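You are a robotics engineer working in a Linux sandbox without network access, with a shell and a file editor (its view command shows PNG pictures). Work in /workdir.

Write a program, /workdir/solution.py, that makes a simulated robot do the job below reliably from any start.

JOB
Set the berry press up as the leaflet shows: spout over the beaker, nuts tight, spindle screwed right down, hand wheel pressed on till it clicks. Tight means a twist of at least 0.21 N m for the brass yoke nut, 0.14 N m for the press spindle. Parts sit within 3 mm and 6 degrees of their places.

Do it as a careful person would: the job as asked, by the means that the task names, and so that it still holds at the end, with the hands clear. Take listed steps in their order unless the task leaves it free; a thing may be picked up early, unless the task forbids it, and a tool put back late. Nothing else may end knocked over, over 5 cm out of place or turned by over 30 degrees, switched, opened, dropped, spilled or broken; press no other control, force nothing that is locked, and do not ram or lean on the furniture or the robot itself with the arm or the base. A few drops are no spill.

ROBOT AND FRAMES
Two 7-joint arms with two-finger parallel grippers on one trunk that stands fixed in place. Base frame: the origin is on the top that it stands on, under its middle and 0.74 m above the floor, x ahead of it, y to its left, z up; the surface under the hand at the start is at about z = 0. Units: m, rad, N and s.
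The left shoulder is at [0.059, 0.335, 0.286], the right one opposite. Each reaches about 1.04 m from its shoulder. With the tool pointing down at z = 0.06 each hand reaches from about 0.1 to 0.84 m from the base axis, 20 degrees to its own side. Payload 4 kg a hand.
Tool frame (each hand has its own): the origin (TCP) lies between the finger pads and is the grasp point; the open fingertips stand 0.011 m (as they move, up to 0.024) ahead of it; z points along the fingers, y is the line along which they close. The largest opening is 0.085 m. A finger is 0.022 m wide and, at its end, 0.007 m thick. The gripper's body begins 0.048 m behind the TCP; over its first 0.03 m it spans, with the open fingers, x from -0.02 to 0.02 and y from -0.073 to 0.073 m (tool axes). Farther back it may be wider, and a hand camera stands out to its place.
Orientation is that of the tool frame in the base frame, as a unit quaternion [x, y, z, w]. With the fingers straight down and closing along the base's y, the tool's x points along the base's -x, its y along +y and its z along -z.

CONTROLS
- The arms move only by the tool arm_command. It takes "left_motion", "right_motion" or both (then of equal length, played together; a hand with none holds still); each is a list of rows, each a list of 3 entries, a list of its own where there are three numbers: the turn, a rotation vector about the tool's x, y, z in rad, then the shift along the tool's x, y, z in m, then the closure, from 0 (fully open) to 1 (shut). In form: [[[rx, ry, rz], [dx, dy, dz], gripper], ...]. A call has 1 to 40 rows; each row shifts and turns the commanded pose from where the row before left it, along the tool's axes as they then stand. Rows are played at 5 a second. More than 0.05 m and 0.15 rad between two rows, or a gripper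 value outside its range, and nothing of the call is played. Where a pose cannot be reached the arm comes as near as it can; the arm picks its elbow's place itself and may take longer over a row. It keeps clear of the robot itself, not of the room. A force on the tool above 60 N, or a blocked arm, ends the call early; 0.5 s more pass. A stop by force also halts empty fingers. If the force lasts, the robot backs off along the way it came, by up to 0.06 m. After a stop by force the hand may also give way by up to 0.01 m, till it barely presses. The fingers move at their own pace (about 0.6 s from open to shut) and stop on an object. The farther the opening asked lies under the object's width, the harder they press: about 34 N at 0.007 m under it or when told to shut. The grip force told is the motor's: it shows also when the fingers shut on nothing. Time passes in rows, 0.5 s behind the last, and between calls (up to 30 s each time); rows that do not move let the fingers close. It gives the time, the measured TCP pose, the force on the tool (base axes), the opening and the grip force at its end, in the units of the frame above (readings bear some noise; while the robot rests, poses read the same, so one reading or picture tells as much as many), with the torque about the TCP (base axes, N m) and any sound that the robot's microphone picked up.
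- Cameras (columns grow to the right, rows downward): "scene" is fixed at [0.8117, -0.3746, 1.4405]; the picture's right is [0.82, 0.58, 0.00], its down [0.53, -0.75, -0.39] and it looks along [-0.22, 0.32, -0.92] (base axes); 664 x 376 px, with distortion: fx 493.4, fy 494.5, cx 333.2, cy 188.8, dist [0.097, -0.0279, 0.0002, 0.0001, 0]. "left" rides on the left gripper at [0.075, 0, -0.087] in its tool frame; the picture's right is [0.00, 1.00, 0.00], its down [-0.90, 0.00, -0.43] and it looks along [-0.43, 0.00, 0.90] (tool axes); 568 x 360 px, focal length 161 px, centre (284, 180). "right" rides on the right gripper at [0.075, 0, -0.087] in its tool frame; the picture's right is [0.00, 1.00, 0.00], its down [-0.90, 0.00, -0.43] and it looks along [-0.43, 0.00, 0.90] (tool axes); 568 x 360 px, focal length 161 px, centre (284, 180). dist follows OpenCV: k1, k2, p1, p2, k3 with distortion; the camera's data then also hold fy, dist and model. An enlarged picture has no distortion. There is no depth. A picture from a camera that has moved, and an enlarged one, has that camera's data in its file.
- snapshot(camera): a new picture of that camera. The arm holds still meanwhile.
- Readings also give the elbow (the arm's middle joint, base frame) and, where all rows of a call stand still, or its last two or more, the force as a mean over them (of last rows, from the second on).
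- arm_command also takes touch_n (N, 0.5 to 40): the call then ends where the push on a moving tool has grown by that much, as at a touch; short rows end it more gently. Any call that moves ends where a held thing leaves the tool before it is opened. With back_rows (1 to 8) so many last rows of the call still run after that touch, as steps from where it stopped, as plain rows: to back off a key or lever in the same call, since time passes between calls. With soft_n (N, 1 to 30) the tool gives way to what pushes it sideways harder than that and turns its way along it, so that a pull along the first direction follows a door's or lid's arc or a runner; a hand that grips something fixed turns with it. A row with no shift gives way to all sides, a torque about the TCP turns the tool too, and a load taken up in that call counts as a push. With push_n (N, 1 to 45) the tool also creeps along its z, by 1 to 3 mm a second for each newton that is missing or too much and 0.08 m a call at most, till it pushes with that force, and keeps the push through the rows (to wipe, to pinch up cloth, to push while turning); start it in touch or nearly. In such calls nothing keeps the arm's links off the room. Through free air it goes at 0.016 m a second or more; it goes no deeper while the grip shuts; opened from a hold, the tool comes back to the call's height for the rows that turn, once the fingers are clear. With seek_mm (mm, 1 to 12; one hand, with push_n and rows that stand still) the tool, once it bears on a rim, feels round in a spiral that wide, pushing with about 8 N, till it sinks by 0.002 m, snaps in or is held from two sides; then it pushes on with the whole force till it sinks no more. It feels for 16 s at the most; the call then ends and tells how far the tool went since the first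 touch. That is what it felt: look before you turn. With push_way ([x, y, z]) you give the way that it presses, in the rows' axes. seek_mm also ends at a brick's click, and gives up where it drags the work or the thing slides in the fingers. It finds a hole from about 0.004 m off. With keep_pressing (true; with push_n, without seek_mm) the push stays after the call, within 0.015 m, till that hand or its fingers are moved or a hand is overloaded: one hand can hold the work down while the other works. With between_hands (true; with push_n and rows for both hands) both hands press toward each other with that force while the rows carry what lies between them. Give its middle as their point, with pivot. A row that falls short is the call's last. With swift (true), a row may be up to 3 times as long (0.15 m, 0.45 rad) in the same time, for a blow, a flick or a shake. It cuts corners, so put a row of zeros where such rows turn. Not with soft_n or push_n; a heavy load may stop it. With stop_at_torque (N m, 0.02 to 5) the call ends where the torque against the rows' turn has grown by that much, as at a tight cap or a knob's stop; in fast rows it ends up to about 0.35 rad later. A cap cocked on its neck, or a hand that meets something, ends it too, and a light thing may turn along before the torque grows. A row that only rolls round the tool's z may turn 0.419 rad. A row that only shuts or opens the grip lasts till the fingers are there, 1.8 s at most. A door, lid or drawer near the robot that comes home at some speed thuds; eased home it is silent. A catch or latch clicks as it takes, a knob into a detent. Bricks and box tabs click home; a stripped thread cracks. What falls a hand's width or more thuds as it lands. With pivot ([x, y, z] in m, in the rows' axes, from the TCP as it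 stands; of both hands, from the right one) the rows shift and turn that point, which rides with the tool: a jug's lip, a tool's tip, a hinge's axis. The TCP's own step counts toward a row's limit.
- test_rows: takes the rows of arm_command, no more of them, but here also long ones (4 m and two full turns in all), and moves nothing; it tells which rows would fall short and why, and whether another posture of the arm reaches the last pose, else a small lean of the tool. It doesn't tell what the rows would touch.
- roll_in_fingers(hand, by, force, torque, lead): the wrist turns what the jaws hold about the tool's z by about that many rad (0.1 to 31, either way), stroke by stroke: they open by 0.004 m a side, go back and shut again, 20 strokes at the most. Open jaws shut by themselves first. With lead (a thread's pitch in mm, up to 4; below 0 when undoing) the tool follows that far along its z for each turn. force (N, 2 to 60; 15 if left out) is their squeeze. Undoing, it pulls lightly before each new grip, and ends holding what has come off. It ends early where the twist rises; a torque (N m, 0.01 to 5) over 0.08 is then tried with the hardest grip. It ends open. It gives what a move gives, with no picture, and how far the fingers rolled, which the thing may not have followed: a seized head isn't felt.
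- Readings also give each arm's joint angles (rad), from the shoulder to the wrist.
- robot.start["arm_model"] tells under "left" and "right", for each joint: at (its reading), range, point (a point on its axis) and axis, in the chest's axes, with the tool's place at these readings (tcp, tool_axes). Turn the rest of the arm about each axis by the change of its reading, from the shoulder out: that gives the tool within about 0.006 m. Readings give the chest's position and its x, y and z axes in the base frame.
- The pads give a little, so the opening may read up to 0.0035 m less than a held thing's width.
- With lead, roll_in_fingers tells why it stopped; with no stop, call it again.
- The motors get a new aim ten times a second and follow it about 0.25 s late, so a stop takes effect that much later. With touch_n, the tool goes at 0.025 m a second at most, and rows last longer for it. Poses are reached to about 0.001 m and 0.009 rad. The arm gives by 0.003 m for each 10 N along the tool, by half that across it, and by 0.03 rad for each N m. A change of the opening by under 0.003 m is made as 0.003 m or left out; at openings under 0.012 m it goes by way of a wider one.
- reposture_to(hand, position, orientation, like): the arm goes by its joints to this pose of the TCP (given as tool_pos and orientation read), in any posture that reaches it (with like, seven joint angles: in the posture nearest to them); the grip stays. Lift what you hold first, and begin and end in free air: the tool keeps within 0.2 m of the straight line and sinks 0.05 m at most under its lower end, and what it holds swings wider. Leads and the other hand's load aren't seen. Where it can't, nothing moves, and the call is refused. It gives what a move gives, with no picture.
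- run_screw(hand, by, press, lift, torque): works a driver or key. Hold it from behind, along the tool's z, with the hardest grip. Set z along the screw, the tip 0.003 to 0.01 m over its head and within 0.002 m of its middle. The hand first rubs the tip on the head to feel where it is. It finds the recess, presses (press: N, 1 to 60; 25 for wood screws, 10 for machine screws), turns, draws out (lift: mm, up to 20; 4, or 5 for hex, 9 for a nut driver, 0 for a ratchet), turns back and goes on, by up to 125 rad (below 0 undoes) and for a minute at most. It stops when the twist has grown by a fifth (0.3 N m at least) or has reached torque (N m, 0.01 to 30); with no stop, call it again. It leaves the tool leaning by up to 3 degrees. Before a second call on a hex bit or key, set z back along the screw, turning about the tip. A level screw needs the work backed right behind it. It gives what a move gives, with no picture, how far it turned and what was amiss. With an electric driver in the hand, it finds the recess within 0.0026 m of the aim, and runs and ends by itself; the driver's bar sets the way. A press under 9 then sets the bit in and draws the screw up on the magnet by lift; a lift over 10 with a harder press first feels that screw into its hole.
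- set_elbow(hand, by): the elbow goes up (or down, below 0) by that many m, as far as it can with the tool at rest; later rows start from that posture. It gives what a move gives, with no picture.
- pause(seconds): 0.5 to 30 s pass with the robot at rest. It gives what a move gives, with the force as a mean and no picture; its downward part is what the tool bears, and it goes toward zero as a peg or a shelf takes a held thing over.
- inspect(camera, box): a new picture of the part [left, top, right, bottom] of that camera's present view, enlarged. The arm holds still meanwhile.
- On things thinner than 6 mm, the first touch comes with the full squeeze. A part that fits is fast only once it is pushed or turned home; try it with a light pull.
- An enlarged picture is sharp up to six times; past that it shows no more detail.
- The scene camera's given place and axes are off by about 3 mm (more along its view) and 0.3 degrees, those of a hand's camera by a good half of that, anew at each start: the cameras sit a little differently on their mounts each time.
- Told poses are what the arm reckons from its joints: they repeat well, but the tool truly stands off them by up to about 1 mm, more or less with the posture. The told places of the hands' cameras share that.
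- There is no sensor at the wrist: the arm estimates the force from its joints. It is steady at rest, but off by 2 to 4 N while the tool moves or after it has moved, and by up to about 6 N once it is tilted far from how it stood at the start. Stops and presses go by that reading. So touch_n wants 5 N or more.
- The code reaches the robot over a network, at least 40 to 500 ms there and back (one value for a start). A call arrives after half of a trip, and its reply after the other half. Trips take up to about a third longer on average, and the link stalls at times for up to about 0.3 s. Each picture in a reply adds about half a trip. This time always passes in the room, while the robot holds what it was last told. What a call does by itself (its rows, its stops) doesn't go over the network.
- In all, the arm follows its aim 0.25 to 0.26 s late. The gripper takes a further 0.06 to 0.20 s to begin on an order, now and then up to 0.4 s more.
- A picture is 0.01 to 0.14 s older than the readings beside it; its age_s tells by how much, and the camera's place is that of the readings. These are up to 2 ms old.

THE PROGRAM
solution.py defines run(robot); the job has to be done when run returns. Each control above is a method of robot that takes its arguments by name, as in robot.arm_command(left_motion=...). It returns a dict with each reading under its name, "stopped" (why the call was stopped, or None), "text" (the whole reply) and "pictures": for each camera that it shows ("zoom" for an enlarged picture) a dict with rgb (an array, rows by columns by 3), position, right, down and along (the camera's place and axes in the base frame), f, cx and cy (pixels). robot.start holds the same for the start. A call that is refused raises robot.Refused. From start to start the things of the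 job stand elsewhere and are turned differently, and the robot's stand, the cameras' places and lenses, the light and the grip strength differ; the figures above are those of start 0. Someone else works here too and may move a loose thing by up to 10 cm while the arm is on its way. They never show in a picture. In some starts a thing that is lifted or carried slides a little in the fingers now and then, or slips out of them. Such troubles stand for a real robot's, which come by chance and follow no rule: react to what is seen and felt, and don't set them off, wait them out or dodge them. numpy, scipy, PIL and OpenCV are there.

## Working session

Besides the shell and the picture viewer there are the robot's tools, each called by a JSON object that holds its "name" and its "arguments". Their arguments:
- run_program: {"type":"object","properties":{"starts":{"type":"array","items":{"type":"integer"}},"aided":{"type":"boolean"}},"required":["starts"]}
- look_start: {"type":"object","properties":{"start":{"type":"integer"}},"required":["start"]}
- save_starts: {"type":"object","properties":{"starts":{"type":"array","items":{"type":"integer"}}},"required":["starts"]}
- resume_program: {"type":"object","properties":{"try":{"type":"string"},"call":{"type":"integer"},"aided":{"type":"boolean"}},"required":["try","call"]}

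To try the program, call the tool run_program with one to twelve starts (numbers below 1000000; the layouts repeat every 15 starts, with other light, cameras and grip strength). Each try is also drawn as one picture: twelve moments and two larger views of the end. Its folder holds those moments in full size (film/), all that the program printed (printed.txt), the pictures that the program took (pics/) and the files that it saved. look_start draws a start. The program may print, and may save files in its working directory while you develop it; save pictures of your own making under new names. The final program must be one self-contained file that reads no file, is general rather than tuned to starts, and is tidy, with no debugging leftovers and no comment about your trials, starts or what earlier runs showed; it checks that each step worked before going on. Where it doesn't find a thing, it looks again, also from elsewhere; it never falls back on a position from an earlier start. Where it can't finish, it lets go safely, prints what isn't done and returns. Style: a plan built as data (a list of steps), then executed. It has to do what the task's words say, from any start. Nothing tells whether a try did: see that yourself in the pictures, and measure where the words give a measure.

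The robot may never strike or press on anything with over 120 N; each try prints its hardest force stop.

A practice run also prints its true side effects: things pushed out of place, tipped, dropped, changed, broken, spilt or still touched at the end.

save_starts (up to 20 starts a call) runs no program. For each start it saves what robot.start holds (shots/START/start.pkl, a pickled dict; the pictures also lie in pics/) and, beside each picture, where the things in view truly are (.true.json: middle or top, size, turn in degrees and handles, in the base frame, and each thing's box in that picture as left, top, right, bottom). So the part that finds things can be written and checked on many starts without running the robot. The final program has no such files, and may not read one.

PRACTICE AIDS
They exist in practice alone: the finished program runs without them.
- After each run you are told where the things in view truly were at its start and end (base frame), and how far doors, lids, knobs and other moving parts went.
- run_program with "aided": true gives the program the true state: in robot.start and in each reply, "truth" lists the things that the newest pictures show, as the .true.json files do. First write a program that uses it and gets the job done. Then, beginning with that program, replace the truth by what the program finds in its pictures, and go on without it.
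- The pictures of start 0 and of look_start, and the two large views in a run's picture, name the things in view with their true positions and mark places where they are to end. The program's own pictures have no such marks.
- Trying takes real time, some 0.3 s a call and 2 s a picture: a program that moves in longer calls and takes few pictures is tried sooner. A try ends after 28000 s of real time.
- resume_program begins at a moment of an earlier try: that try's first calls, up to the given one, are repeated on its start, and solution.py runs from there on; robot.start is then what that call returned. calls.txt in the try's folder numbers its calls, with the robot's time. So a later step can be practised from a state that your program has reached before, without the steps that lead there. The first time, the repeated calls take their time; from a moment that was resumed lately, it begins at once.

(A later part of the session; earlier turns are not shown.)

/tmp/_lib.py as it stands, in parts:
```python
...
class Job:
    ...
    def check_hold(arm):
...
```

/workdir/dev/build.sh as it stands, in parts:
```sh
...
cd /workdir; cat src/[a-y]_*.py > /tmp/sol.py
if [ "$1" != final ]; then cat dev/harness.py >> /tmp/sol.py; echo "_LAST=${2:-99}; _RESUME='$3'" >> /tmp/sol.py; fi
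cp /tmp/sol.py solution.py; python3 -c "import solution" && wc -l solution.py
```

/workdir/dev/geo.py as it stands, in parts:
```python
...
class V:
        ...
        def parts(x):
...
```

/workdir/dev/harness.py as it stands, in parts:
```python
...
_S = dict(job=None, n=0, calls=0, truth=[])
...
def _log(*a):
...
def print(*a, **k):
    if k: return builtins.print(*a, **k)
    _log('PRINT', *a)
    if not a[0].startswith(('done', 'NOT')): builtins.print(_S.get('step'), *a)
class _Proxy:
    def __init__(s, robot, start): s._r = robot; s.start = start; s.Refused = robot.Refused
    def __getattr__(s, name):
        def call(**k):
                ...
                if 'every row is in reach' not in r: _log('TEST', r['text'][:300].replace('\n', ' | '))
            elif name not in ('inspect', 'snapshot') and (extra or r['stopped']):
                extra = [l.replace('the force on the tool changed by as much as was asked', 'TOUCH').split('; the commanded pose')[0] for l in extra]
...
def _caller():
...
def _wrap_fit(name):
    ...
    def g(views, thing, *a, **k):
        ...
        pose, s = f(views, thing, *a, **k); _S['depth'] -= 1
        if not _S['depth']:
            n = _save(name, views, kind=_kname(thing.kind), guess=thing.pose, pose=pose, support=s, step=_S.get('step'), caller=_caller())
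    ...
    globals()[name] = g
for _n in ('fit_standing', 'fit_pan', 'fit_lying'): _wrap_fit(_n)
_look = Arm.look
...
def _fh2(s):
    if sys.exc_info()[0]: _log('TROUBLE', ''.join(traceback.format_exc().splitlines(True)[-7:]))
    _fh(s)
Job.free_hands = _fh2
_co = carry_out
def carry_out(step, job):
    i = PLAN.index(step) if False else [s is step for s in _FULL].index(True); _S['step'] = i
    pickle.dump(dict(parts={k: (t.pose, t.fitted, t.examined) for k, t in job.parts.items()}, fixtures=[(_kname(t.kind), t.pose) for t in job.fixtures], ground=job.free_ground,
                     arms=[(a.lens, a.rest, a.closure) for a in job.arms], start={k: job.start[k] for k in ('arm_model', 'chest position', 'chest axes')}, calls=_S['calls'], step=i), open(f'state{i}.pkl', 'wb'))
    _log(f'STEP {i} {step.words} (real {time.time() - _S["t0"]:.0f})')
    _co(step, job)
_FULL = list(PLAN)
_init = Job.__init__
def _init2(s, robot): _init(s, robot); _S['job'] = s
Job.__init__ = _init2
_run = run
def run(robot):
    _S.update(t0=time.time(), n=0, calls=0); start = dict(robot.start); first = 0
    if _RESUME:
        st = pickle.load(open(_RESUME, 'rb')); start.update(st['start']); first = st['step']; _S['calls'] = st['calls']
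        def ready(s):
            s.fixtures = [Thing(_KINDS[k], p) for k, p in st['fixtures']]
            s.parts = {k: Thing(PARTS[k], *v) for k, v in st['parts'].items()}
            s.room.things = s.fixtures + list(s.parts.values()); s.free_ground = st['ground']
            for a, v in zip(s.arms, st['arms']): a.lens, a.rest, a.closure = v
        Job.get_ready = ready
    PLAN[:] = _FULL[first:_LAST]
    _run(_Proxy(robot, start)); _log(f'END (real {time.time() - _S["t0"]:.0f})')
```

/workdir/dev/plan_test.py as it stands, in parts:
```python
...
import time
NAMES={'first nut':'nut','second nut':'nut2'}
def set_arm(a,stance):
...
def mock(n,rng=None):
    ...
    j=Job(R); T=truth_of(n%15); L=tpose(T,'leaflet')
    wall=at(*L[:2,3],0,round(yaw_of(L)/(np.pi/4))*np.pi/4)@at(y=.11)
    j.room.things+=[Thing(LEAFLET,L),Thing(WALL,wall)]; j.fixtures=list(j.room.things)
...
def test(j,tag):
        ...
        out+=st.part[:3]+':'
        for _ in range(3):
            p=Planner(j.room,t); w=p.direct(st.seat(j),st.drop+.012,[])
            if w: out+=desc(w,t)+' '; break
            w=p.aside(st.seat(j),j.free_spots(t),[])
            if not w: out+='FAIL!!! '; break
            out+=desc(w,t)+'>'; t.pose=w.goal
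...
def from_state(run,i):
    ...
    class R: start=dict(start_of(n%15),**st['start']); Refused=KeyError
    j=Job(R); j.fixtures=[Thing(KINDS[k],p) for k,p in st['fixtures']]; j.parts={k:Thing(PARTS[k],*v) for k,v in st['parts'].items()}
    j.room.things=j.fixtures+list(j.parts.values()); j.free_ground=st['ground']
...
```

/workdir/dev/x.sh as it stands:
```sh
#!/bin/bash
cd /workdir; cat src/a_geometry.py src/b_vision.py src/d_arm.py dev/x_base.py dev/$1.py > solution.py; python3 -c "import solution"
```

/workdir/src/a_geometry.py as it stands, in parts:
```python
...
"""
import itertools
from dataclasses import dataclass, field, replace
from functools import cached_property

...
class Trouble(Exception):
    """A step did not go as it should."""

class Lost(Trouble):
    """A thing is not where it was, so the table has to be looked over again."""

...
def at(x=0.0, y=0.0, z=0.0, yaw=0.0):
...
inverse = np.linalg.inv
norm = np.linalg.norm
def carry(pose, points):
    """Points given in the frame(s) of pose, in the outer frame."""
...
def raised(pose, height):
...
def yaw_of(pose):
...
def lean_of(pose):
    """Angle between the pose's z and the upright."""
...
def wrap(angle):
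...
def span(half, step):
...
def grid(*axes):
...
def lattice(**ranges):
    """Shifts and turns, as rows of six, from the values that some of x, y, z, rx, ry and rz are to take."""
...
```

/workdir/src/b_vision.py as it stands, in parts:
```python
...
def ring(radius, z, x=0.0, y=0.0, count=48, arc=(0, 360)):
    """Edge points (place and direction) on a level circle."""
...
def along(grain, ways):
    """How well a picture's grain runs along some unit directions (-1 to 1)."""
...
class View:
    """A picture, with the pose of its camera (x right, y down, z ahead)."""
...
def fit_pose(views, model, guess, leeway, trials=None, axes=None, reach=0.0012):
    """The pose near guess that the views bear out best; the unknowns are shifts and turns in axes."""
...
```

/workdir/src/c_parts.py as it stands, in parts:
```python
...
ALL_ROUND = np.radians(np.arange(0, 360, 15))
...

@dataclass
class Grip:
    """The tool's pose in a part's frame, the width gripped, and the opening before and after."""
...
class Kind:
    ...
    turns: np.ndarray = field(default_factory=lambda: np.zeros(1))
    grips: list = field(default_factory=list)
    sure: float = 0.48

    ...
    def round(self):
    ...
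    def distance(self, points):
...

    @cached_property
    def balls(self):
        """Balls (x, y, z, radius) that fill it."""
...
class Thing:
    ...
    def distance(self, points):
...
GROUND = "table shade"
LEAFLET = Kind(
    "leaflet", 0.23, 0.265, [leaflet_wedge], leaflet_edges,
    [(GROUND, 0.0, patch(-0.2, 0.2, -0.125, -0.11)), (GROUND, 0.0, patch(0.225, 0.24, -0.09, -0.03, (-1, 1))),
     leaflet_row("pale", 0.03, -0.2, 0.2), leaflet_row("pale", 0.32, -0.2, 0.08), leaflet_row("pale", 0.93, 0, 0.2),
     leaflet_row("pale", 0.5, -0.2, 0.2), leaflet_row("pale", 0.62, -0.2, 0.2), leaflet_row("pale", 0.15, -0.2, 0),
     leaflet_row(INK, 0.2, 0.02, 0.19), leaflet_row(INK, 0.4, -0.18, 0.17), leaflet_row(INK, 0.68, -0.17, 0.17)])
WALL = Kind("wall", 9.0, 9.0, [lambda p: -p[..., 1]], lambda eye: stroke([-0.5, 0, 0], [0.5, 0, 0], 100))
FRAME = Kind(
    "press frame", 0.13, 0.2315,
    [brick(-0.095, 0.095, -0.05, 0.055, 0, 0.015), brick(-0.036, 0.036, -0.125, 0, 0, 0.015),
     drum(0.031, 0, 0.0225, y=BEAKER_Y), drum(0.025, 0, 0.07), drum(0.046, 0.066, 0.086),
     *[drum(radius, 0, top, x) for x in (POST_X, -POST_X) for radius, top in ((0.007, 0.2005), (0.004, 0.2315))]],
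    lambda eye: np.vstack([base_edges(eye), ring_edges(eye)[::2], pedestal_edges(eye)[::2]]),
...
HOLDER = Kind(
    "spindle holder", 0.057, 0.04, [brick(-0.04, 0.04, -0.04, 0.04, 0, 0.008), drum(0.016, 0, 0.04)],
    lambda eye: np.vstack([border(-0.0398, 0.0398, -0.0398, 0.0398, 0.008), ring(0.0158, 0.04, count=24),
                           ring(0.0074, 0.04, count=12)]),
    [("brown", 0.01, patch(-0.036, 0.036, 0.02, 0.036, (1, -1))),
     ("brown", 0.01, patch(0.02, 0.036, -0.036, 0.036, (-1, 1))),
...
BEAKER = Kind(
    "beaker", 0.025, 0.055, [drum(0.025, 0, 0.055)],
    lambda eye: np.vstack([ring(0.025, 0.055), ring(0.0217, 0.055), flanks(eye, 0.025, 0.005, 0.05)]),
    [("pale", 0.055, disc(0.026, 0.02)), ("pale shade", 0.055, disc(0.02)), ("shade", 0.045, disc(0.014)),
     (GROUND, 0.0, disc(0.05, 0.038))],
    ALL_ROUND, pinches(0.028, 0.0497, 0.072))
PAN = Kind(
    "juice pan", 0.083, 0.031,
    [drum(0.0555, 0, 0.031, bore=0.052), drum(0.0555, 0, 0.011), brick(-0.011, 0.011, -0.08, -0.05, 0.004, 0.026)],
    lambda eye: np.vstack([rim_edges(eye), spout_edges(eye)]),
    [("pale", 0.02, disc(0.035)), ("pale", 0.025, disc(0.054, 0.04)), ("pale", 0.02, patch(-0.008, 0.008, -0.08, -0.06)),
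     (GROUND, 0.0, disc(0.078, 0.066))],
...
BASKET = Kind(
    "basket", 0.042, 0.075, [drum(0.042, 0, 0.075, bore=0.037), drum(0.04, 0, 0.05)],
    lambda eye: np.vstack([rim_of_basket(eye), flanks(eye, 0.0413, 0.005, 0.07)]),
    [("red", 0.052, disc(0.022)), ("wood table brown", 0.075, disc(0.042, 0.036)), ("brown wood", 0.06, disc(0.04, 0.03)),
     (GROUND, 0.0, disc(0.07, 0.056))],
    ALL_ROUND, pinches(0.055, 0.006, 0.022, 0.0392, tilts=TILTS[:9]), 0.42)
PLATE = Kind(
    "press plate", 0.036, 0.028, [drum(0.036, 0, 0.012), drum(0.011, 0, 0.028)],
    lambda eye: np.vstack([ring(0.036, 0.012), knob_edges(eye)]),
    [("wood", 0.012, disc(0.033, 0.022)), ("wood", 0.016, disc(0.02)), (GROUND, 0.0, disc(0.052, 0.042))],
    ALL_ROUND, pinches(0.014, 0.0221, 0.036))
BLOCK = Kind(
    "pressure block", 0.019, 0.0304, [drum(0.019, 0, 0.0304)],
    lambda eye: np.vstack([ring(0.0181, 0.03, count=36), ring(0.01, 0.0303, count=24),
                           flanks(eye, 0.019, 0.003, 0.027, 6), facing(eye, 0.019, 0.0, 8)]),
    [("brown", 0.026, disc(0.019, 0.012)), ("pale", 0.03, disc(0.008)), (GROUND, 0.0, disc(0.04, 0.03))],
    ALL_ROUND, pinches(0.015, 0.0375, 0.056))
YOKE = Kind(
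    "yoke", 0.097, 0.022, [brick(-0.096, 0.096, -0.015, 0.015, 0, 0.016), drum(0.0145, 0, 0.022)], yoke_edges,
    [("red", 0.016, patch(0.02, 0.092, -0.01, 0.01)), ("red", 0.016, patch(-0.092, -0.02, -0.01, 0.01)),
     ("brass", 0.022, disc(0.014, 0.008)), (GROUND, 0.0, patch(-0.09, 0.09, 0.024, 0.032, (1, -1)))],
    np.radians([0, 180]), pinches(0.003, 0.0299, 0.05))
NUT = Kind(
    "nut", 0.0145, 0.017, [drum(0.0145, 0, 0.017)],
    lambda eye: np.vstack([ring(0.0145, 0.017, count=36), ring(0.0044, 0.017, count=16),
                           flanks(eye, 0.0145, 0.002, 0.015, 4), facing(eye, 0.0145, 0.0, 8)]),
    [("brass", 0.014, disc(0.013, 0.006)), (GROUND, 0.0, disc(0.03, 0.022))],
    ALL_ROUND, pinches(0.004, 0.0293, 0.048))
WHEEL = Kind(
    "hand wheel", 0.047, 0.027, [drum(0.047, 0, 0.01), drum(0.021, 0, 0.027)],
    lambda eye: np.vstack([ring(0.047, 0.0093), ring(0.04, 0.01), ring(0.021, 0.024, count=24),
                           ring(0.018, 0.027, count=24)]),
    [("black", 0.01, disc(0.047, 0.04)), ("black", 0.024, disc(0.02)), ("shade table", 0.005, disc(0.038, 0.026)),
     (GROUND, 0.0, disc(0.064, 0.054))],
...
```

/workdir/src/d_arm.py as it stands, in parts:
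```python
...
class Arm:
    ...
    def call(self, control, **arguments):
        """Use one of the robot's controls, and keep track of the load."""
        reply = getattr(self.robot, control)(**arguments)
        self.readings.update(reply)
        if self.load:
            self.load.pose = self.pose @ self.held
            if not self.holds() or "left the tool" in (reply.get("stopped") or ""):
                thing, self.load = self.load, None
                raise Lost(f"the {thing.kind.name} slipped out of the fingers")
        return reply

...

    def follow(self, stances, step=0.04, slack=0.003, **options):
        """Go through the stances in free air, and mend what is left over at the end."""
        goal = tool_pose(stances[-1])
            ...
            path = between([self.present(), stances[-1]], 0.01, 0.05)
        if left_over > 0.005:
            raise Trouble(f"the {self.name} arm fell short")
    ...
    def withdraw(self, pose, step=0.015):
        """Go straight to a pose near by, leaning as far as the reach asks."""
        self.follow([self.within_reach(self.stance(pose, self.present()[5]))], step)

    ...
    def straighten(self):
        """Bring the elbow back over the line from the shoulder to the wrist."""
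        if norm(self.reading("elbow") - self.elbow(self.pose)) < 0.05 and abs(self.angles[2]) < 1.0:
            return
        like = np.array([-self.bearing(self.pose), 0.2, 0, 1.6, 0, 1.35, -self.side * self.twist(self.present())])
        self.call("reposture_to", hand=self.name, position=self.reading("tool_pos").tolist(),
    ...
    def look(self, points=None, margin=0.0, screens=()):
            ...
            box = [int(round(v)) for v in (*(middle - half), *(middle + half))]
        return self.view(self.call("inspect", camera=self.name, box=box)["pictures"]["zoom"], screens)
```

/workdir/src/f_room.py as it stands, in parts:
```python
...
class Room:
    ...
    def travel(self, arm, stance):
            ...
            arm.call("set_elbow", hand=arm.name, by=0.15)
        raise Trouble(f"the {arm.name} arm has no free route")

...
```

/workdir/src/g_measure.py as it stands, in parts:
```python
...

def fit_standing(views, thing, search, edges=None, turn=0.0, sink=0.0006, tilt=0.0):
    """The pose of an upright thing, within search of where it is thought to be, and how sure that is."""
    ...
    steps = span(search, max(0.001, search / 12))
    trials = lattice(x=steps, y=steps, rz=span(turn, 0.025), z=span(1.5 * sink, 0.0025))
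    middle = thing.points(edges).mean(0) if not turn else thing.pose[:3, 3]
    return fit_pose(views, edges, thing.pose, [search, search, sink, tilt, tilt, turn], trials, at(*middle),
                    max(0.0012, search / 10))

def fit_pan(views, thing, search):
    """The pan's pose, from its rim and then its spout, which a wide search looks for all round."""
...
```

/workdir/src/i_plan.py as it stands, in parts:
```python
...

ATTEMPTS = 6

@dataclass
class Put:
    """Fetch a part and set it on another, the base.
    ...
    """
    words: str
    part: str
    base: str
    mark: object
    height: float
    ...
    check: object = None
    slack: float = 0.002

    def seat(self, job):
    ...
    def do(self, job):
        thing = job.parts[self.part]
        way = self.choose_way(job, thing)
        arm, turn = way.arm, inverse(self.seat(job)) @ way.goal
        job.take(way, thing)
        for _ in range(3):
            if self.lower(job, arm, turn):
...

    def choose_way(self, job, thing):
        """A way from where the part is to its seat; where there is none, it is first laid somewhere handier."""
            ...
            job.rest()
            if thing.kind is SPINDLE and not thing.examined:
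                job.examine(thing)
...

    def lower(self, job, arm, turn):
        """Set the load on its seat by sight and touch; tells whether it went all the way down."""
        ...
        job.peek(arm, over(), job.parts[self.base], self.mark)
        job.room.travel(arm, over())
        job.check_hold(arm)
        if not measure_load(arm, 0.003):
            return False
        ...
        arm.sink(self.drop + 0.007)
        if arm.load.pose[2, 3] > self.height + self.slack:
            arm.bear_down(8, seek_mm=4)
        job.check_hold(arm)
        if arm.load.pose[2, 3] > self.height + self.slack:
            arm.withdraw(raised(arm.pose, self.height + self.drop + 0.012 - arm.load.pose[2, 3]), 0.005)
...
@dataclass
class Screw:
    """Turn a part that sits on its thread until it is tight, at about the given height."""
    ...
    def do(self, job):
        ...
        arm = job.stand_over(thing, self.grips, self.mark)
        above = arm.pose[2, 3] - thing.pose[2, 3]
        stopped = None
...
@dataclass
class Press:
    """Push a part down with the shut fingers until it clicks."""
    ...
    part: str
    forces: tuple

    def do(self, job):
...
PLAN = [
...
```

```bash
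cd /workdir && cat > dev/ed.py <<'E'
def edit(p,*pairs):
    s=open(p).read()
    for a,b in pairs:
        assert s.count(a)==1,(p,a,s.count(a))
        s=s.replace(a,b)
    open(p,'w').write(s)
def cut(p,a,b,new):
    s=open(p).read(); i=s.index(a); j=s.index(b,i) if b else len(s); open(p,'w').write(s[:i]+new+s[j:])
E
cat > src/h_job.py <<'E'
# ---------------------------------------------------------------------------------------------
# The job: what is known of the table, and the skills that the steps are made of
# ---------------------------------------------------------------------------------------------

PARTS = {"frame": FRAME, "yoke": YOKE, "basket": BASKET, "wheel": WHEEL, "pan": PAN, "holder": HOLDER, "plate": PLATE,
         "block": BLOCK, "beaker": BEAKER, "first nut": NUT, "second nut": NUT, "spindle": SPINDLE}
SURVEY_SPOTS = [(0.24, 0.1), (0.4, 0.36), (0.55, 0.12), (0.82, 0.08)]


class Job:
    def __init__(self, robot):
        self.start = robot.start
        self.readings = dict(robot.start)
        self.arms = [Arm(robot, self.readings, name) for name in ("left", "right")]
        self.room = Room(self.arms)
        self.parts = {name: Thing(kind, at(x=9.0)) for name, kind in PARTS.items()}
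        self.parts["spindle"].beneath = self.parts["holder"]
        self.leaflet = None
        self.fixtures = []
        self.free_ground = np.zeros((0, 3))
        self.barred = []
        self.dice = np.random.default_rng(0)

    # Getting to know the table

    def get_ready(self):
        """Find the wall and the tall things before anything moves, then look the table over."""
        pictures = self.start["pictures"]
        uncalibrated = [arm for arm in self.arms if not arm.calibrate(pictures[arm.name])]
        views = [arm.view(pictures[arm.name]) for arm in self.arms]
        survey = Survey(views + [View(pictures["scene"])])
        self.leaflet = Thing(LEAFLET, next(survey.candidates(LEAFLET, self.room.things, 1))[0])
        survey.leave_out([self.leaflet])
        frame, _ = next(survey.candidates(FRAME, self.room.things, 1))
        self.fixtures = self.room.things + [self.leaflet, Thing(WALL, survey.find_wall(self.leaflet.pose))]
        self.room.things = self.fixtures + [Thing(UNSEEN_FRAME, frame)]
        for arm in self.arms:
            self.room.choose_rest(arm, frame)
        self.rest()
        for arm in uncalibrated:
            arm.calibrate(arm.call("snapshot", camera=arm.name)["pictures"][arm.name])
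        self.survey(views)

    def rest(self, *arms):
        for arm in arms or sorted(self.arms, key=lambda arm: -norm(arm.present() - arm.rest)):
            if norm(arm.present() - arm.rest) > 0.02:
                self.room.travel(arm, arm.rest)
                arm.straighten()

    def survey(self, views, jitter=0.0):
        """Add views of the whole table to those given, and find the frame and all that is still loose."""
        for arm in self.arms:
            arm.set_fingers(FULL_OPENING, wait=False)
            for x, y in SURVEY_SPOTS + self.dice.uniform(-jitter, jitter, (len(SURVEY_SPOTS), 2)):
                spot = np.array([x, arm.side * y, 0.0])
                stances = self.room.viewpoints(arm, spot, 0.42)
                if stances and min(thing.distance(spot) for thing in self.fixtures) > 0.03:
                    with suppress(NoRoute):
                        self.room.travel(arm, stances[0][1])
                        views.append(arm.look())
            self.rest(arm)
        self.find_parts(Survey(views + [View(arm.call("snapshot", camera="scene")["pictures"]["scene"])]))

    def find_parts(self, survey):
        survey.leave_out([self.leaflet])
        self.find_frame(survey)
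        press = [thing for thing in self.parts.values() if thing.fitted]
        survey.leave_out([self.leaflet] + press)
        found = self.fixtures + press
        for thing in self.parts.values():
            if not thing.fitted:
                thing.pose, thing.examined = survey.find(thing, found), False
                views = survey.nearest(thing.pose, thing.kind.edges)
                if thing.kind is PAN and views:
                    thing.pose, _ = fit_pan(views, thing, 0.003)
                found.append(thing)
        self.room.things = found
        spots = grid(np.arange(0.2, 0.8, 0.03), span(0.54, 0.03), [0])
        around = spots[:, None] + ring(0.08, 0, count=12)[:, :3]
        self.free_ground = spots[survey.share(GROUND, around).mean(1) > 0.6]

    def find_frame(self, survey):
        """Find the frame; if it has been moved since, what is fitted to it has gone along."""
        frame = self.parts["frame"]
        if not frame.fitted:
            frame.pose, frame.fitted = survey.find(frame, self.fixtures), True
            frame.pose, _ = survey.follow_frame(frame)
            return
        pose, support = survey.follow_frame(frame)
        shift = pose @ inverse(frame.pose)
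        if support > 0.27 and norm(pose[:3, 3] - frame.pose[:3, 3]) + 0.1 * abs(yaw_of(shift)) > 0.006:
            for thing in self.parts.values():
                if thing.fitted:
                    thing.pose = shift @ thing.pose

    def look_round(self, spot, distance, points=None):
        """Two views of a spot from different sides, by the hand that gets at it best."""
        arm, stances = min(((arm, self.room.viewpoints(arm, spot, distance)) for arm in self.arms),
                           key=lambda pair: pair[1][4][0] if len(pair[1]) > 4 else np.inf)
        if not stances:
            return []
        eyes = (tool_pose([stance for _, stance in stances]) @ LENS)[:, :3, 3]
        costs = np.array([cost for cost, _ in stances]) + self.dice.uniform(0, 0.15, len(stances))
        pairs = np.add.outer(costs, costs) - 12 * np.minimum(norm(eyes[:, None] - eyes, axis=2), 0.13)
        views = []
        arm.set_fingers(FULL_OPENING, wait=False)
        for index in np.unravel_index(pairs.argmin(), pairs.shape):
            with suppress(NoRoute):
                self.room.travel(arm, stances[index][1])
                views.append(arm.look(points, 0.02))
        self.rest(arm)
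        return views

    def examine(self, thing):
        """Measure a thing that may lean on another, and that other, from two sides."""
        other, spot = thing.beneath, thing.points().mean(0)
        near = norm(other.pose[:3, 3] - spot) < 0.11
        views = self.look_round(spot, 0.2, np.vstack([thing.points(), other.points()]) if near else thing.points())
        if not views:
            raise Trouble(f"no hand can look at the {thing.kind.name}")
        if near:
            pose, support = fit_standing(views, other, 0.01, turn=0.15)
            other.pose = pose if support > 0.4 else other.pose
        locate(views, thing, 0.016)
        thing.examined = True

    def free_spots(self, thing, count=12):
        """Free places on the table for a thing, roomy and handy ones first."""
        spots = self.free_ground
        others = [other for other in self.room.things if other is not thing]
        room = np.min([other.distance(spots + [0, 0, z]) for other in others for z in (0.008, 0.08)], axis=0)
        room -= max(thing.kind.radius, thing.kind.height / 2)
        reach = np.min([abs(norm(spots[:, :2] - arm.shoulder[:2], axis=1) - 0.48) for arm in self.arms], axis=0)
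        merit = np.minimum(room, 0.08) - 0.15 * reach - 0.06 * norm(spots - thing.pose[:3, 3], axis=1)
        chosen = []
        for index in np.argsort(-merit):
            if room[index] > 0.02 and all(norm(spots[index] - spot) > 0.05 for spot in chosen):
                chosen.append(spots[index])
        return np.array(chosen[:count]).reshape(-1, 3)

    # Taking and letting go

    def hover(self, arm, grasp):
        arm.set_fingers(FULL_OPENING, wait=False)
        self.room.travel(arm, arm.within_reach(arm.stance(grasp @ at(z=-HOVER))))

    def take(self, way, thing):
        arm, grip = way.arm, way.grip
        self.barred.append(way.grasp(thing))
        self.hover(arm, way.grasp(thing))
        locate([arm.look(thing.points(), 0.02)], thing, 0.008 if thing.examined else 0.016)
        if self.room.costs(arm, way.grasp(thing)[None], grip.gap, self.room.obstacles(arm, thing), least=0) == np.inf:
            raise Trouble(f"the {thing.kind.name} needs another grip")
        arm.grip = grip
        arm.set_fingers(grip.gap, wait=False)
        arm.withdraw(way.grasp(thing) @ at(z=-0.035))
        locate([arm.look(thing.points(), 0.006)], thing, 0.004)
        arm.glide(way.grasp(thing), 0.004, slack=0.0006, touch_n=10)
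        arm.set_fingers(0)
        if not arm.holds():
            raise Lost(f"the fingers missed the {thing.kind.name}")
        self.barred.pop()
        arm.load, arm.held, thing.fitted, thing.missed_at = thing, inverse(grip.pose), False, []
        arm.withdraw(raised(arm.pose, HOVER), 0.008)

    @staticmethod
    def let_go(arm):
        arm.load = arm.grip = None
        arm.set_fingers(min(arm.opening + 0.011, FULL_OPENING))
        arm.withdraw(arm.pose @ at(z=-0.05), 0.008)

    def lay_down(self, arm, goal):
        """Set what an arm holds on the table."""
        thing = arm.load
        self.room.travel(arm, arm.within_reach(arm.stance(raised(goal, HOVER) @ inverse(arm.held))))
        measure_load(arm, 0.01)
        arm.glide(raised(goal, 0.012) @ inverse(arm.held), 0.012)
        arm.sink(0.016)
        self.let_go(arm)
        thing.pose, thing.examined = goal, False

    # Fitting a part to the press

    def peek(self, arm, over, base, mark):
        """Go beside the stance over a seat, and measure the seat past the load."""
        points = base.points(mark)
        turns = np.radians(np.arange(0, 360, 30))
        stances = over + np.array([[far * np.cos(turn), far * np.sin(turn), up, 0, 0, 0]
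                                   for far in (0.04, 0.07, 0.1) for turn in turns for up in (0.0, 0.03, 0.07, 0.12)])
        poses = tool_pose(stances)
        rays = (poses @ arm.lens)[:, :3, 3] - points.mean(0)
        outline = self.room.outline(arm.opening, arm.load, arm.held)
        gap = self.room.clearance(placed(poses, outline), self.room.obstacles(arm))
        merit = (arm.would_see(poses, points[::len(points) // 40 + 1]) - 1.5 * norm(rays, axis=1)
                 + rays[:, 2] / norm(rays, axis=1) - 0.5 * norm(stances - over, axis=1)
                 - 9 * (gap < 0.014) - 9 * (arm.ease(stances) < 0.002))
        turn = 0.05 if base.kind is FRAME and np.ptp(points, axis=0).max() > 0.1 else 0.0
        for _ in range(3):
            best = merit.argmax()
            merit -= 0.5 * (norm(stances - stances[best], axis=1) < 0.06)
            with suppress(NoRoute):
                self.room.travel(arm, stances[best])
                pose, support = fit_standing([arm.look(points, 0.01, [arm.load])], base, 0.007, mark, turn)
                if support >= base.kind.sure:
                    base.pose = raised(pose, base.pose[2, 3] - pose[2, 3])
                    return
        raise Lost(f"the place for the {arm.load.kind.name} is not where it was")

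    def stand_over(self, thing, grips, mark):
        """Bring a hand down to one of the grips on a part that is on the press."""
        for arm in sorted(self.arms, key=lambda arm: norm(arm.pose[:3, 3] - thing.pose[:3, 3])):
            planner = Planner(self.room, thing)
            costs = planner.costs(arm, thing.pose, grips)
            poses = thing.pose @ planner.turns @ np.array([grip.pose for grip in grips])[:, None]
            for pose in self.barred:
                costs += norm(poses - pose, axis=(2, 3)) < 0.8
            if costs.min() < np.inf:
                break
            self.rest(arm)
        else:
            raise Trouble(f"no hand can get at the {thing.kind.name}")
        best = np.unravel_index(costs.argmin(), costs.shape)
        grip, grasp = grips[best[0]], inverse(thing.pose) @ poses[best]
        self.barred.append(poses[best])
        self.hover(arm, raised(poses[best], -0.04))
        pose, support = fit_standing([arm.look(thing.points(mark), 0.01)], thing, 0.005, mark)
        if support < thing.kind.sure:
            raise Lost(f"the {thing.kind.name} is not where it was put")
        thing.pose = raised(pose, thing.pose[2, 3] - pose[2, 3])
        arm.grip = grip
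        arm.set_fingers(grip.gap, wait=False)
        arm.withdraw(thing.pose @ grasp @ at(z=-0.025))
        arm.glide(thing.pose @ grasp, 0.004, slack=0.0005, touch_n=10)
        return arm

    @staticmethod
    def check_seat(arm, thing, seat, edges=None):
        """Look whether a part that was let go sits where it should."""
        thing.pose = seat
        view = arm.look(thing.points(edges), 0.01)
        pose, support = fit_standing([view], thing, 0.005, edges, 0.0 if thing.kind.round else 0.15)
        if support < thing.kind.sure or not thing.kind.sits(pose, seat):
            raise Lost(f"the {thing.kind.name} does not seem to sit in its place")
        thing.pose, thing.fitted = raised(pose, seat[2, 3] - pose[2, 3]), True

    # When a step has gone wrong

    def free_hands(self):
        """Set down what a hand still holds, and bring both hands out of the way."""
        for arm in self.arms:
            if arm.load:
                self.lay_down(arm, self.place_for_load(arm))
            elif arm.grip:
                self.let_go(arm)
        self.rest()

    def place_for_load(self, arm):
        thing = arm.load
        ground = at(x=-0.048) @ LYING if thing.kind is SPINDLE else np.eye(4)
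        goals = np.array([at(*spot, yaw=yaw) @ ground for spot in self.free_spots(thing) for yaw in ALL_ROUND[::2]])
        costs = self.room.costs(arm, goals.reshape(-1, 4, 4) @ inverse(arm.held), arm.grip.gap,
                                self.room.obstacles(arm), (0, 0.03), (0.03,))
        if not np.isfinite(costs).any():
            raise Trouble(f"there is no place to set the {thing.kind.name} down")
        return goals[(costs + 0.003 * np.arange(len(costs))).argmin()]

    def search_seat(self, thing, seat, edges):
        """Look for a part that was last known over its seat; tells whether it is on or about it."""
        if norm(thing.pose[:2, 3] - seat[:2, 3]) > 0.05 or thing.missed_at:
            return False
        thing.pose = seat
        views = self.look_round(thing.points(edges).mean(0), 0.2, thing.points(edges))
        pose, support = fit_fallen(views, thing, edges) if views else (seat, 0.0)
        if support >= 0.5:
            thing.fitted = thing.kind.sits(pose, seat)
            thing.pose = at(*pose[:2, 3], seat[2, 3], yaw_of(pose)) if thing.fitted else pose
        return support >= 0.5

    def search_table(self, thing):
        """Look again at the table, and most closely about where a thing was."""
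        self.survey(self.look_round(thing.pose[:3, 3] * [1, 1, 0], 0.36), jitter=0.04)


E
python3 - <<'E'
exec(open('/workdir/dev/ed.py').read())
edit('src/a_geometry.py',('import itertools\n','import itertools\nfrom contextlib import suppress\n'),
('''class Lost(Trouble):''','''class NoRoute(Trouble):
    """An arm cannot get to where it is wanted; it has not moved."""


class Lost(Trouble):'''))
edit('src/f_room.py',('raise Trouble(f"the {arm.name} arm has no free route")','raise NoRoute(f"the {arm.name} arm has no free route")'))
edit('src/c_parts.py',('''    @cached_property
    def balls(self):''','''    def sits(self, pose, seat):
        """Whether a pose is as good as the seat."""
        error = inverse(seat) @ pose
        turn = 0.0 if self.round else wrap(yaw_of(error) * len(self.turns)) / len(self.turns)
        return norm(error[:2, 3]) < 0.0025 and abs(error[2, 3]) < 0.003 and max(lean_of(error), abs(turn)) < 0.07

    @cached_property
    def balls(self):'''))
edit('src/g_measure.py',
('''def fit_standing(views, thing, search, edges=None, turn=0.0, sink=0.0006, tilt=0.0):''','''def fit_standing(views, thing, search, edges=None, turn=0.0, sink=0.0006):'''),
('''rz=span(turn, 0.025), z=span(1.5 * sink, 0.0025))''','''rz=span(turn, 0.025))'''),
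('[search, search, sink, tilt, tilt, turn]','[search, search, sink, 0, 0, turn]'),
('''def fit_pan(views''','''def fit_fallen(views, thing, edges):
    """The pose of a part that may sit as it should, or have come down on the press askew."""
    edges, turn = edges or thing.kind.edges, 0.0 if thing.kind.round else 0.15
    seated = fit_standing(views, thing, 0.005, edges, turn, 0.001)
    steps, tilts = span(0.021, 0.003), span(0.2, 0.2)
    trials = lattice(x=steps, y=steps, z=np.arange(0, 0.034, 0.003), rx=tilts, ry=tilts, rz=span(turn, 0.15))
    axes = at(*thing.points(edges).mean(0))
    pose, _ = fit_pose(views, edges, thing.pose, [0.02, 0.02, 0.02, 0.2, 0.2, turn], trials, axes, 0.003)
    askew = fit_pose(views, edges, pose, [0.002, 0.002, 0.002, 0.05, 0.05, turn / 3], None, axes)
    return askew if askew[1] > seated[1] + 0.15 else seated


def fit_pan(views'''))
edit('src/d_arm.py',
('''        reply = getattr(self.robot, control)(**arguments)
        self.readings.update(reply)
''','''        try:
            reply = getattr(self.robot, control)(**arguments)
        except self.robot.Refused as refusal:
            raise Trouble(f"{control} was refused: {refusal}") from refusal
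        self.readings.update(reply)
'''),
('''                thing, self.load = self.load, None
''','''                thing, self.load = self.load, None
                thing.pose = raised(thing.pose, -thing.pose[2, 3])
'''),
('''    def follow(self, stances, step=0.04, slack=0.003, **options):
        """Go through the stances in free air, and mend what is left over at the end."""''','''    def follow(self, stances, step=0.04, slack=0.003, short=0.005, **options):
        """Go through the stances in free air, and mend what is left over at the end if it is more than slack."""'''),
('if left_over > 0.005:','if left_over > short:'),
('self.present()[5]))], step)','self.present()[5]))], step, short=0.03)'),
('''        if norm(self.reading("elbow") - self.elbow(self.pose)) < 0.05 and abs(self.angles[2]) < 1.0:
            return
''','''        if norm(self.reading("elbow") - self.elbow(self.pose)) < 0.05 and abs(self.angles[2]) < 1.0:
            return
'''))
cut('src/i_plan.py','ATTEMPTS = 6','@dataclass\nclass Put','''ATTEMPTS = 8


@dataclass
class Step:
    words: str
    part: str

    def look_again(self, job):
        job.search_table(job.parts[self.part])


''')
edit('src/i_plan.py',
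('class Put:','class Put(Step):'),('class Screw:','class Screw(Step):'),('class Press:','class Press(Step):'),
('''    words: str
    part: str
    base: str
''','''    base: str
'''),('''    words: str
    part: str
    grips: list
''','''    grips: list
'''),('''    words: str
    part: str
    forces: tuple
''','''    forces: tuple
'''),
('''    slack: float = 0.002
''',''),
('''        thing = job.parts[self.part]
        way = self.choose_way(job, thing)
''','''        thing = job.parts[self.part]
        if thing.fitted:
            return
        way = self.choose_way(job, thing)
'''),
('''        for _ in range(3):
            if self.lower(job, arm, turn):
                break
        else:
            raise''','''        if not any(self.lower(job, arm, turn, seek) for seek in (4, 6, 9)):
            raise'''),
('''    def choose_way(self''','''    def look_again(self, job):
        if not job.search_seat(job.parts[self.part], self.seat(job), self.check):
            super().look_again(job)

    def choose_way(self'''),
('if thing.kind is SPINDLE and not thing.examined:','if thing.beneath and lean_of(thing.pose) > 1 and not thing.examined:'),
('def lower(self, job, arm, turn):','def lower(self, job, arm, turn, seek):'),
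('''        job.room.travel(arm, over())
        job.check_hold(arm)
        if not measure_load(arm, 0.003):''','''        measure_load(arm, 0.01)
        job.room.travel(arm, over())
        if not measure_load(arm, 0.003):'''),
('''        if arm.load.pose[2, 3] > self.height + self.slack:
            arm.bear_down(8, seek_mm=4)
        job.check_hold(arm)
        if arm.load.pose[2, 3] > self.height + self.slack:''','''        if arm.load.pose[2, 3] > self.height + 0.002:
            arm.bear_down(8, seek_mm=seek)
        if arm.load.pose[2, 3] > self.height + 0.002:'''))
cut('src/i_plan.py','        above = arm.pose[2, 3] - thing.pose[2, 3]','@dataclass\nclass Press','''        for _ in range(6):
            reply = arm.call("roll_in_fingers", hand=arm.name, by=31, force=15, lead=self.lead, torque=self.torque)
            sunk = float(reply["fingers rolled"]) / (2 * np.pi) * self.lead / 1000
            thing.pose = raised(thing.pose, -min(sunk, thing.pose[2, 3] - self.height))
            if reply["stopped"]:
                break
        job.let_go(arm)
        if "torque" not in (reply["stopped"] or ""):
            raise Trouble(f"the {thing.kind.name} did not come tight")
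        if thing.pose[2, 3] > self.height + 0.0025:
            raise Trouble(f"the {thing.kind.name} jams before it is right down")
        job.check_seat(arm, thing, raised(thing.pose, self.height - thing.pose[2, 3]), self.mark)


''')
cut('src/i_plan.py','def carry_out',None,'''def carry_out(step, job):
    """Do a step; after a mishap, free the hands, look again where needed and try anew."""
    job.barred.clear()
    lost = False
    for attempt in range(ATTEMPTS):
        try:
            if attempt:
                job.free_hands()
            if lost:
                step.look_again(job)
                lost = False
            return step.do(job)
        except Trouble as trouble:
            print(f"  {trouble}")
            lost = lost or isinstance(trouble, Lost)
    raise Trouble(f"{ATTEMPTS} attempts failed")


def run(robot):
    job = Job(robot)
    steps = list(PLAN)
    try:
        job.get_ready()
        while steps:
            carry_out(steps[0], job)
            print("done:", steps.pop(0).words)
    except Trouble as trouble:
        print("stopped:", trouble)
    try:
        job.free_hands()
    except Trouble as trouble:
        print("could not bring the hands clear:", trouble)
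    for step in steps:
        print("NOT done:", step.words)
''')
# harness
edit('dev/harness.py',
("for _n in ('fit_standing', 'fit_pan', 'fit_lying'): _wrap_fit(_n)","for _n in ('fit_standing', 'fit_pan', 'fit_lying', 'fit_fallen'): _wrap_fit(_n)"),
("        if not _S['depth']:","        if not _S['depth'] and _caller() != 'bear_out':"),
("    if sys.exc_info()[0]: _log('TROUBLE', ''.join(traceback.format_exc().splitlines(True)[-7:]))\n",""),
("    _log('PRINT', *a)\n","""    _log('PRINT', *a)
    if sys.exc_info()[0]:
        _log('  at', ' < '.join(f.name for f in traceback.extract_tb(sys.exc_info()[2])[::-1] if not f.name.startswith('_')), *[f'{x.name[0]} {x.present().round(3)} q {x.angles.round(2)}' for x in _S['job'].arms if x.rest is None or norm(x.present() - x.rest) > .02])
"""),
("            s.parts = {k: Thing(PARTS[k], *v) for k, v in st['parts'].items()}\n","            s.leaflet = s.fixtures[1]\n            for k, v in st['parts'].items(): s.parts[k].pose, s.parts[k].fitted, s.parts[k].examined = v\n"),
("_log(f'END (real {time.time() - _S[\"t0\"]:.0f})')","""_log(f'END (real {time.time() - _S["t0"]:.0f})')
    T = robot.snapshot(camera='scene').get('truth') or []; F = [t for t in T if t['name'].endswith('frame')]
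    if F:
        P = at(*F[0]['centre'][:2], 0, np.radians(F[0]['yaw'])) @ at(y=.035); out = []
        want = dict(beaker=(0, -.088, .0425), pan=(0, -.0135, .0935), basket=(0, 0, .1265), plate=(0, 0, .153), block=(0, 0, .166), yoke=(0, 0, .211), nut=(.078, 0, .2245), spindle=(0, 0, .231), wheel=(0, 0, .2755))
        for t in T:
            k = t['name'].split()[-1]
            if k in want:
                c = carry(inverse(P), [t['centre']])[0]; c[0] = abs(c[0]) if k == 'nut' else c[0]; e = (c - want[k]) * 1000
                out.append(f"{k[:3]} {norm(e[:2]):.1f}/{e[2]:.0f}" + (f"/{np.degrees(wrap(np.radians(t['yaw'] - F[0]['yaw']))):.0f}d" if k == 'pan' else '') + (f" t{t['tilt']}" if t['tilt'] else ''))
        _log('FINAL', ' '.join(out))"""),
("            elif name not in ('inspect', 'snapshot') and (extra or r['stopped']):","            elif name not in ('inspect', 'snapshot') and ([l for l in extra if not l.startswith('stops so far')] or r['stopped']):"))
E
sed -i "s/j.parts={k:Thing(PARTS\[k\],\*v) for k,v in st\['parts'\].items()}/j.parts={k:Thing(PARTS[k],*v) for k,v in st['parts'].items()}; j.parts['spindle'].beneath=j.parts['holder']/; s/@at(y=.11)/@at(y=.125)/" dev/plan_test.py
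dev/build.sh dev && (python3 dev/plan_test.py 0 1 2 3 4 5 6 7 > /tmp/p1.txt 2>&1 & python3 dev/plan_test.py 8 9 10 11 12 13 14 > /tmp/p2.txt 2>&1; wait; cat /tmp/p1.txt /tmp/p2.txt)
```

```text
2103 solution.py
 0 bea:L0/0(0.1) pan:L0/0(0.7) bas:R0/0(0.1) pla:R0/0(0.2) blo:R0/0(0.4) yok:R3/3(0.3) fir:L0/0(0.3) sec:R0/0(0.2) spi:L6/5(0.4)>R19/65(0.5) whe:L38/38(1.0)  22s
 1 bea:R0/0(0.1) pan:R0/0(0.7) bas:R0/0(0.1) pla:R0/0(0.2) blo:R3/3(0.4) yok:R10/10(0.4) fir:L0/0(0.2) sec:R0/0(0.2) spi:R33/45(0.9) whe:L38/38(0.9)  6s
 2 bea:L3/3(0.2) pan:R20/20(1.0) bas:R0/0(0.1) pla:R20/20(0.8) blo:R0/0(0.3) yok:R0/0(0.1) fir:L0/0(0.2) sec:L0/0(0.2) spi:L32/55(1.0) whe:L10/10(0.5)  7s
 3 bea:L20/20(0.6) pan:L45/45(1.9)>L0/0(0.9) bas:R0/0(0.1) pla:L0/0(0.2) blo:R0/0(0.3) yok:R0/0(0.2) fir:L3/3(0.3) sec:R10/10(0.4) spi:L32/55(0.8) whe:L20/20(0.6)  10s
 4 bea:L0/0(0.1) pan:R0/0(0.6) bas:L0/0(0.1) pla:L0/0(0.3) blo:R0/0(0.3) yok:L0/0(0.2) fir:R0/0(0.2) sec:R0/0(0.2) spi:L34/55(1.2) whe:R0/0(0.2)  4s
 5 bea:L0/0(0.1) pan:R0/0(0.7) bas:R0/0(0.1) pla:R0/0(0.3) blo:L0/0(0.3) yok:R0/0(0.2) fir:R3/3(0.4) sec:R0/0(0.2) spi:R6/5(0.5)>L29/55(0.4) whe:L10/10(0.5)  19s
 6 bea:R0/0(0.1) pan:R0/0(0.5) bas:R3/3(0.2) pla:R0/0(0.2) blo:R20/20(0.7) yok:R0/0(0.1) fir:R0/0(0.2) sec:L0/0(0.3) spi:L6/16(0.5)>R39/45(0.3) whe:L30/30(0.8)  16s
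 7 bea:R0/0(0.1) pan:L20/20(0.9) bas:L0/0(0.1) pla:R3/3(0.3) blo:R20/20(0.7) yok:L0/0(0.2) fir:R0/0(0.2) sec:R0/0(0.2) spi:L12/8(1.0)>L29/55(0.4) whe:L38/38(0.9)  21s
 8 bea:L0/0(0.1) pan:L30/30(1.1)>L0/0(0.5) bas:R0/0(0.1) pla:L0/0(0.2) blo:L0/0(0.3) yok:R3/3(0.3) fir:L0/0(0.3) sec:R3/3(0.3) spi:R16/5(0.9)>L39/45(0.4) whe:L10/10(0.4)  33s
 9 bea:R0/0(0.1) pan:L20/20(0.8) bas:L0/0(0.1) pla:L0/0(0.2) blo:R0/0(0.3) yok:L0/0(0.2) fir:L0/0(0.2) sec:R0/0(0.2) spi:R15/4(0.5)>L39/45(0.1) whe:R0/0(0.2)  19s
10 bea:L0/0(0.1) pan:R0/0(0.5) bas:R0/0(0.1) pla:R10/10(0.4) blo:R0/0(0.4) yok:R0/0(0.2) fir:L0/0(0.2) sec:L0/0(0.3) spi:L27/55(1.3) whe:L38/38(1.0)  11s
11 bea:L10/10(0.3) pan:R30/30(1.3)>L0/0(0.6) bas:L0/0(0.1) pla:R10/10(0.5) blo:L0/0(0.3) yok:L10/10(0.6) fir:L0/0(0.7) sec:L0/0(0.3) spi:L29/55(0.6) whe:L0/0(0.3)  5s
12 bea:L10/10(0.4) pan:L20/20(0.8) bas:R0/0(0.1) pla:R0/0(0.2) blo:R0/0(0.4) yok:L0/0(0.3) fir:L10/10(0.4) sec:R0/0(0.2) spi:R32/55(0.7) whe:R0/0(0.2)  3s
13 bea:R0/0(0.1) pan:L20/20(0.8) bas:L0/0(0.2) pla:R0/0(0.2) blo:L20/20(0.7) yok:R10/10(0.6) fir:L0/0(0.3) sec:R0/0(0.5) spi:R26/29(1.1)>L29/55(0.3) whe:R30/30(0.8)  18s
14 bea:L0/0(0.1) pan:R38/38(1.4)>L0/0(0.7) bas:R0/0(0.1) pla:L10/10(0.4) blo:R0/0(0.3) yok:R0/0(0.1) fir:R0/0(0.2) sec:L0/0(0.3) spi:L32/55(0.5) whe:L10/10(0.4)  7s
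```

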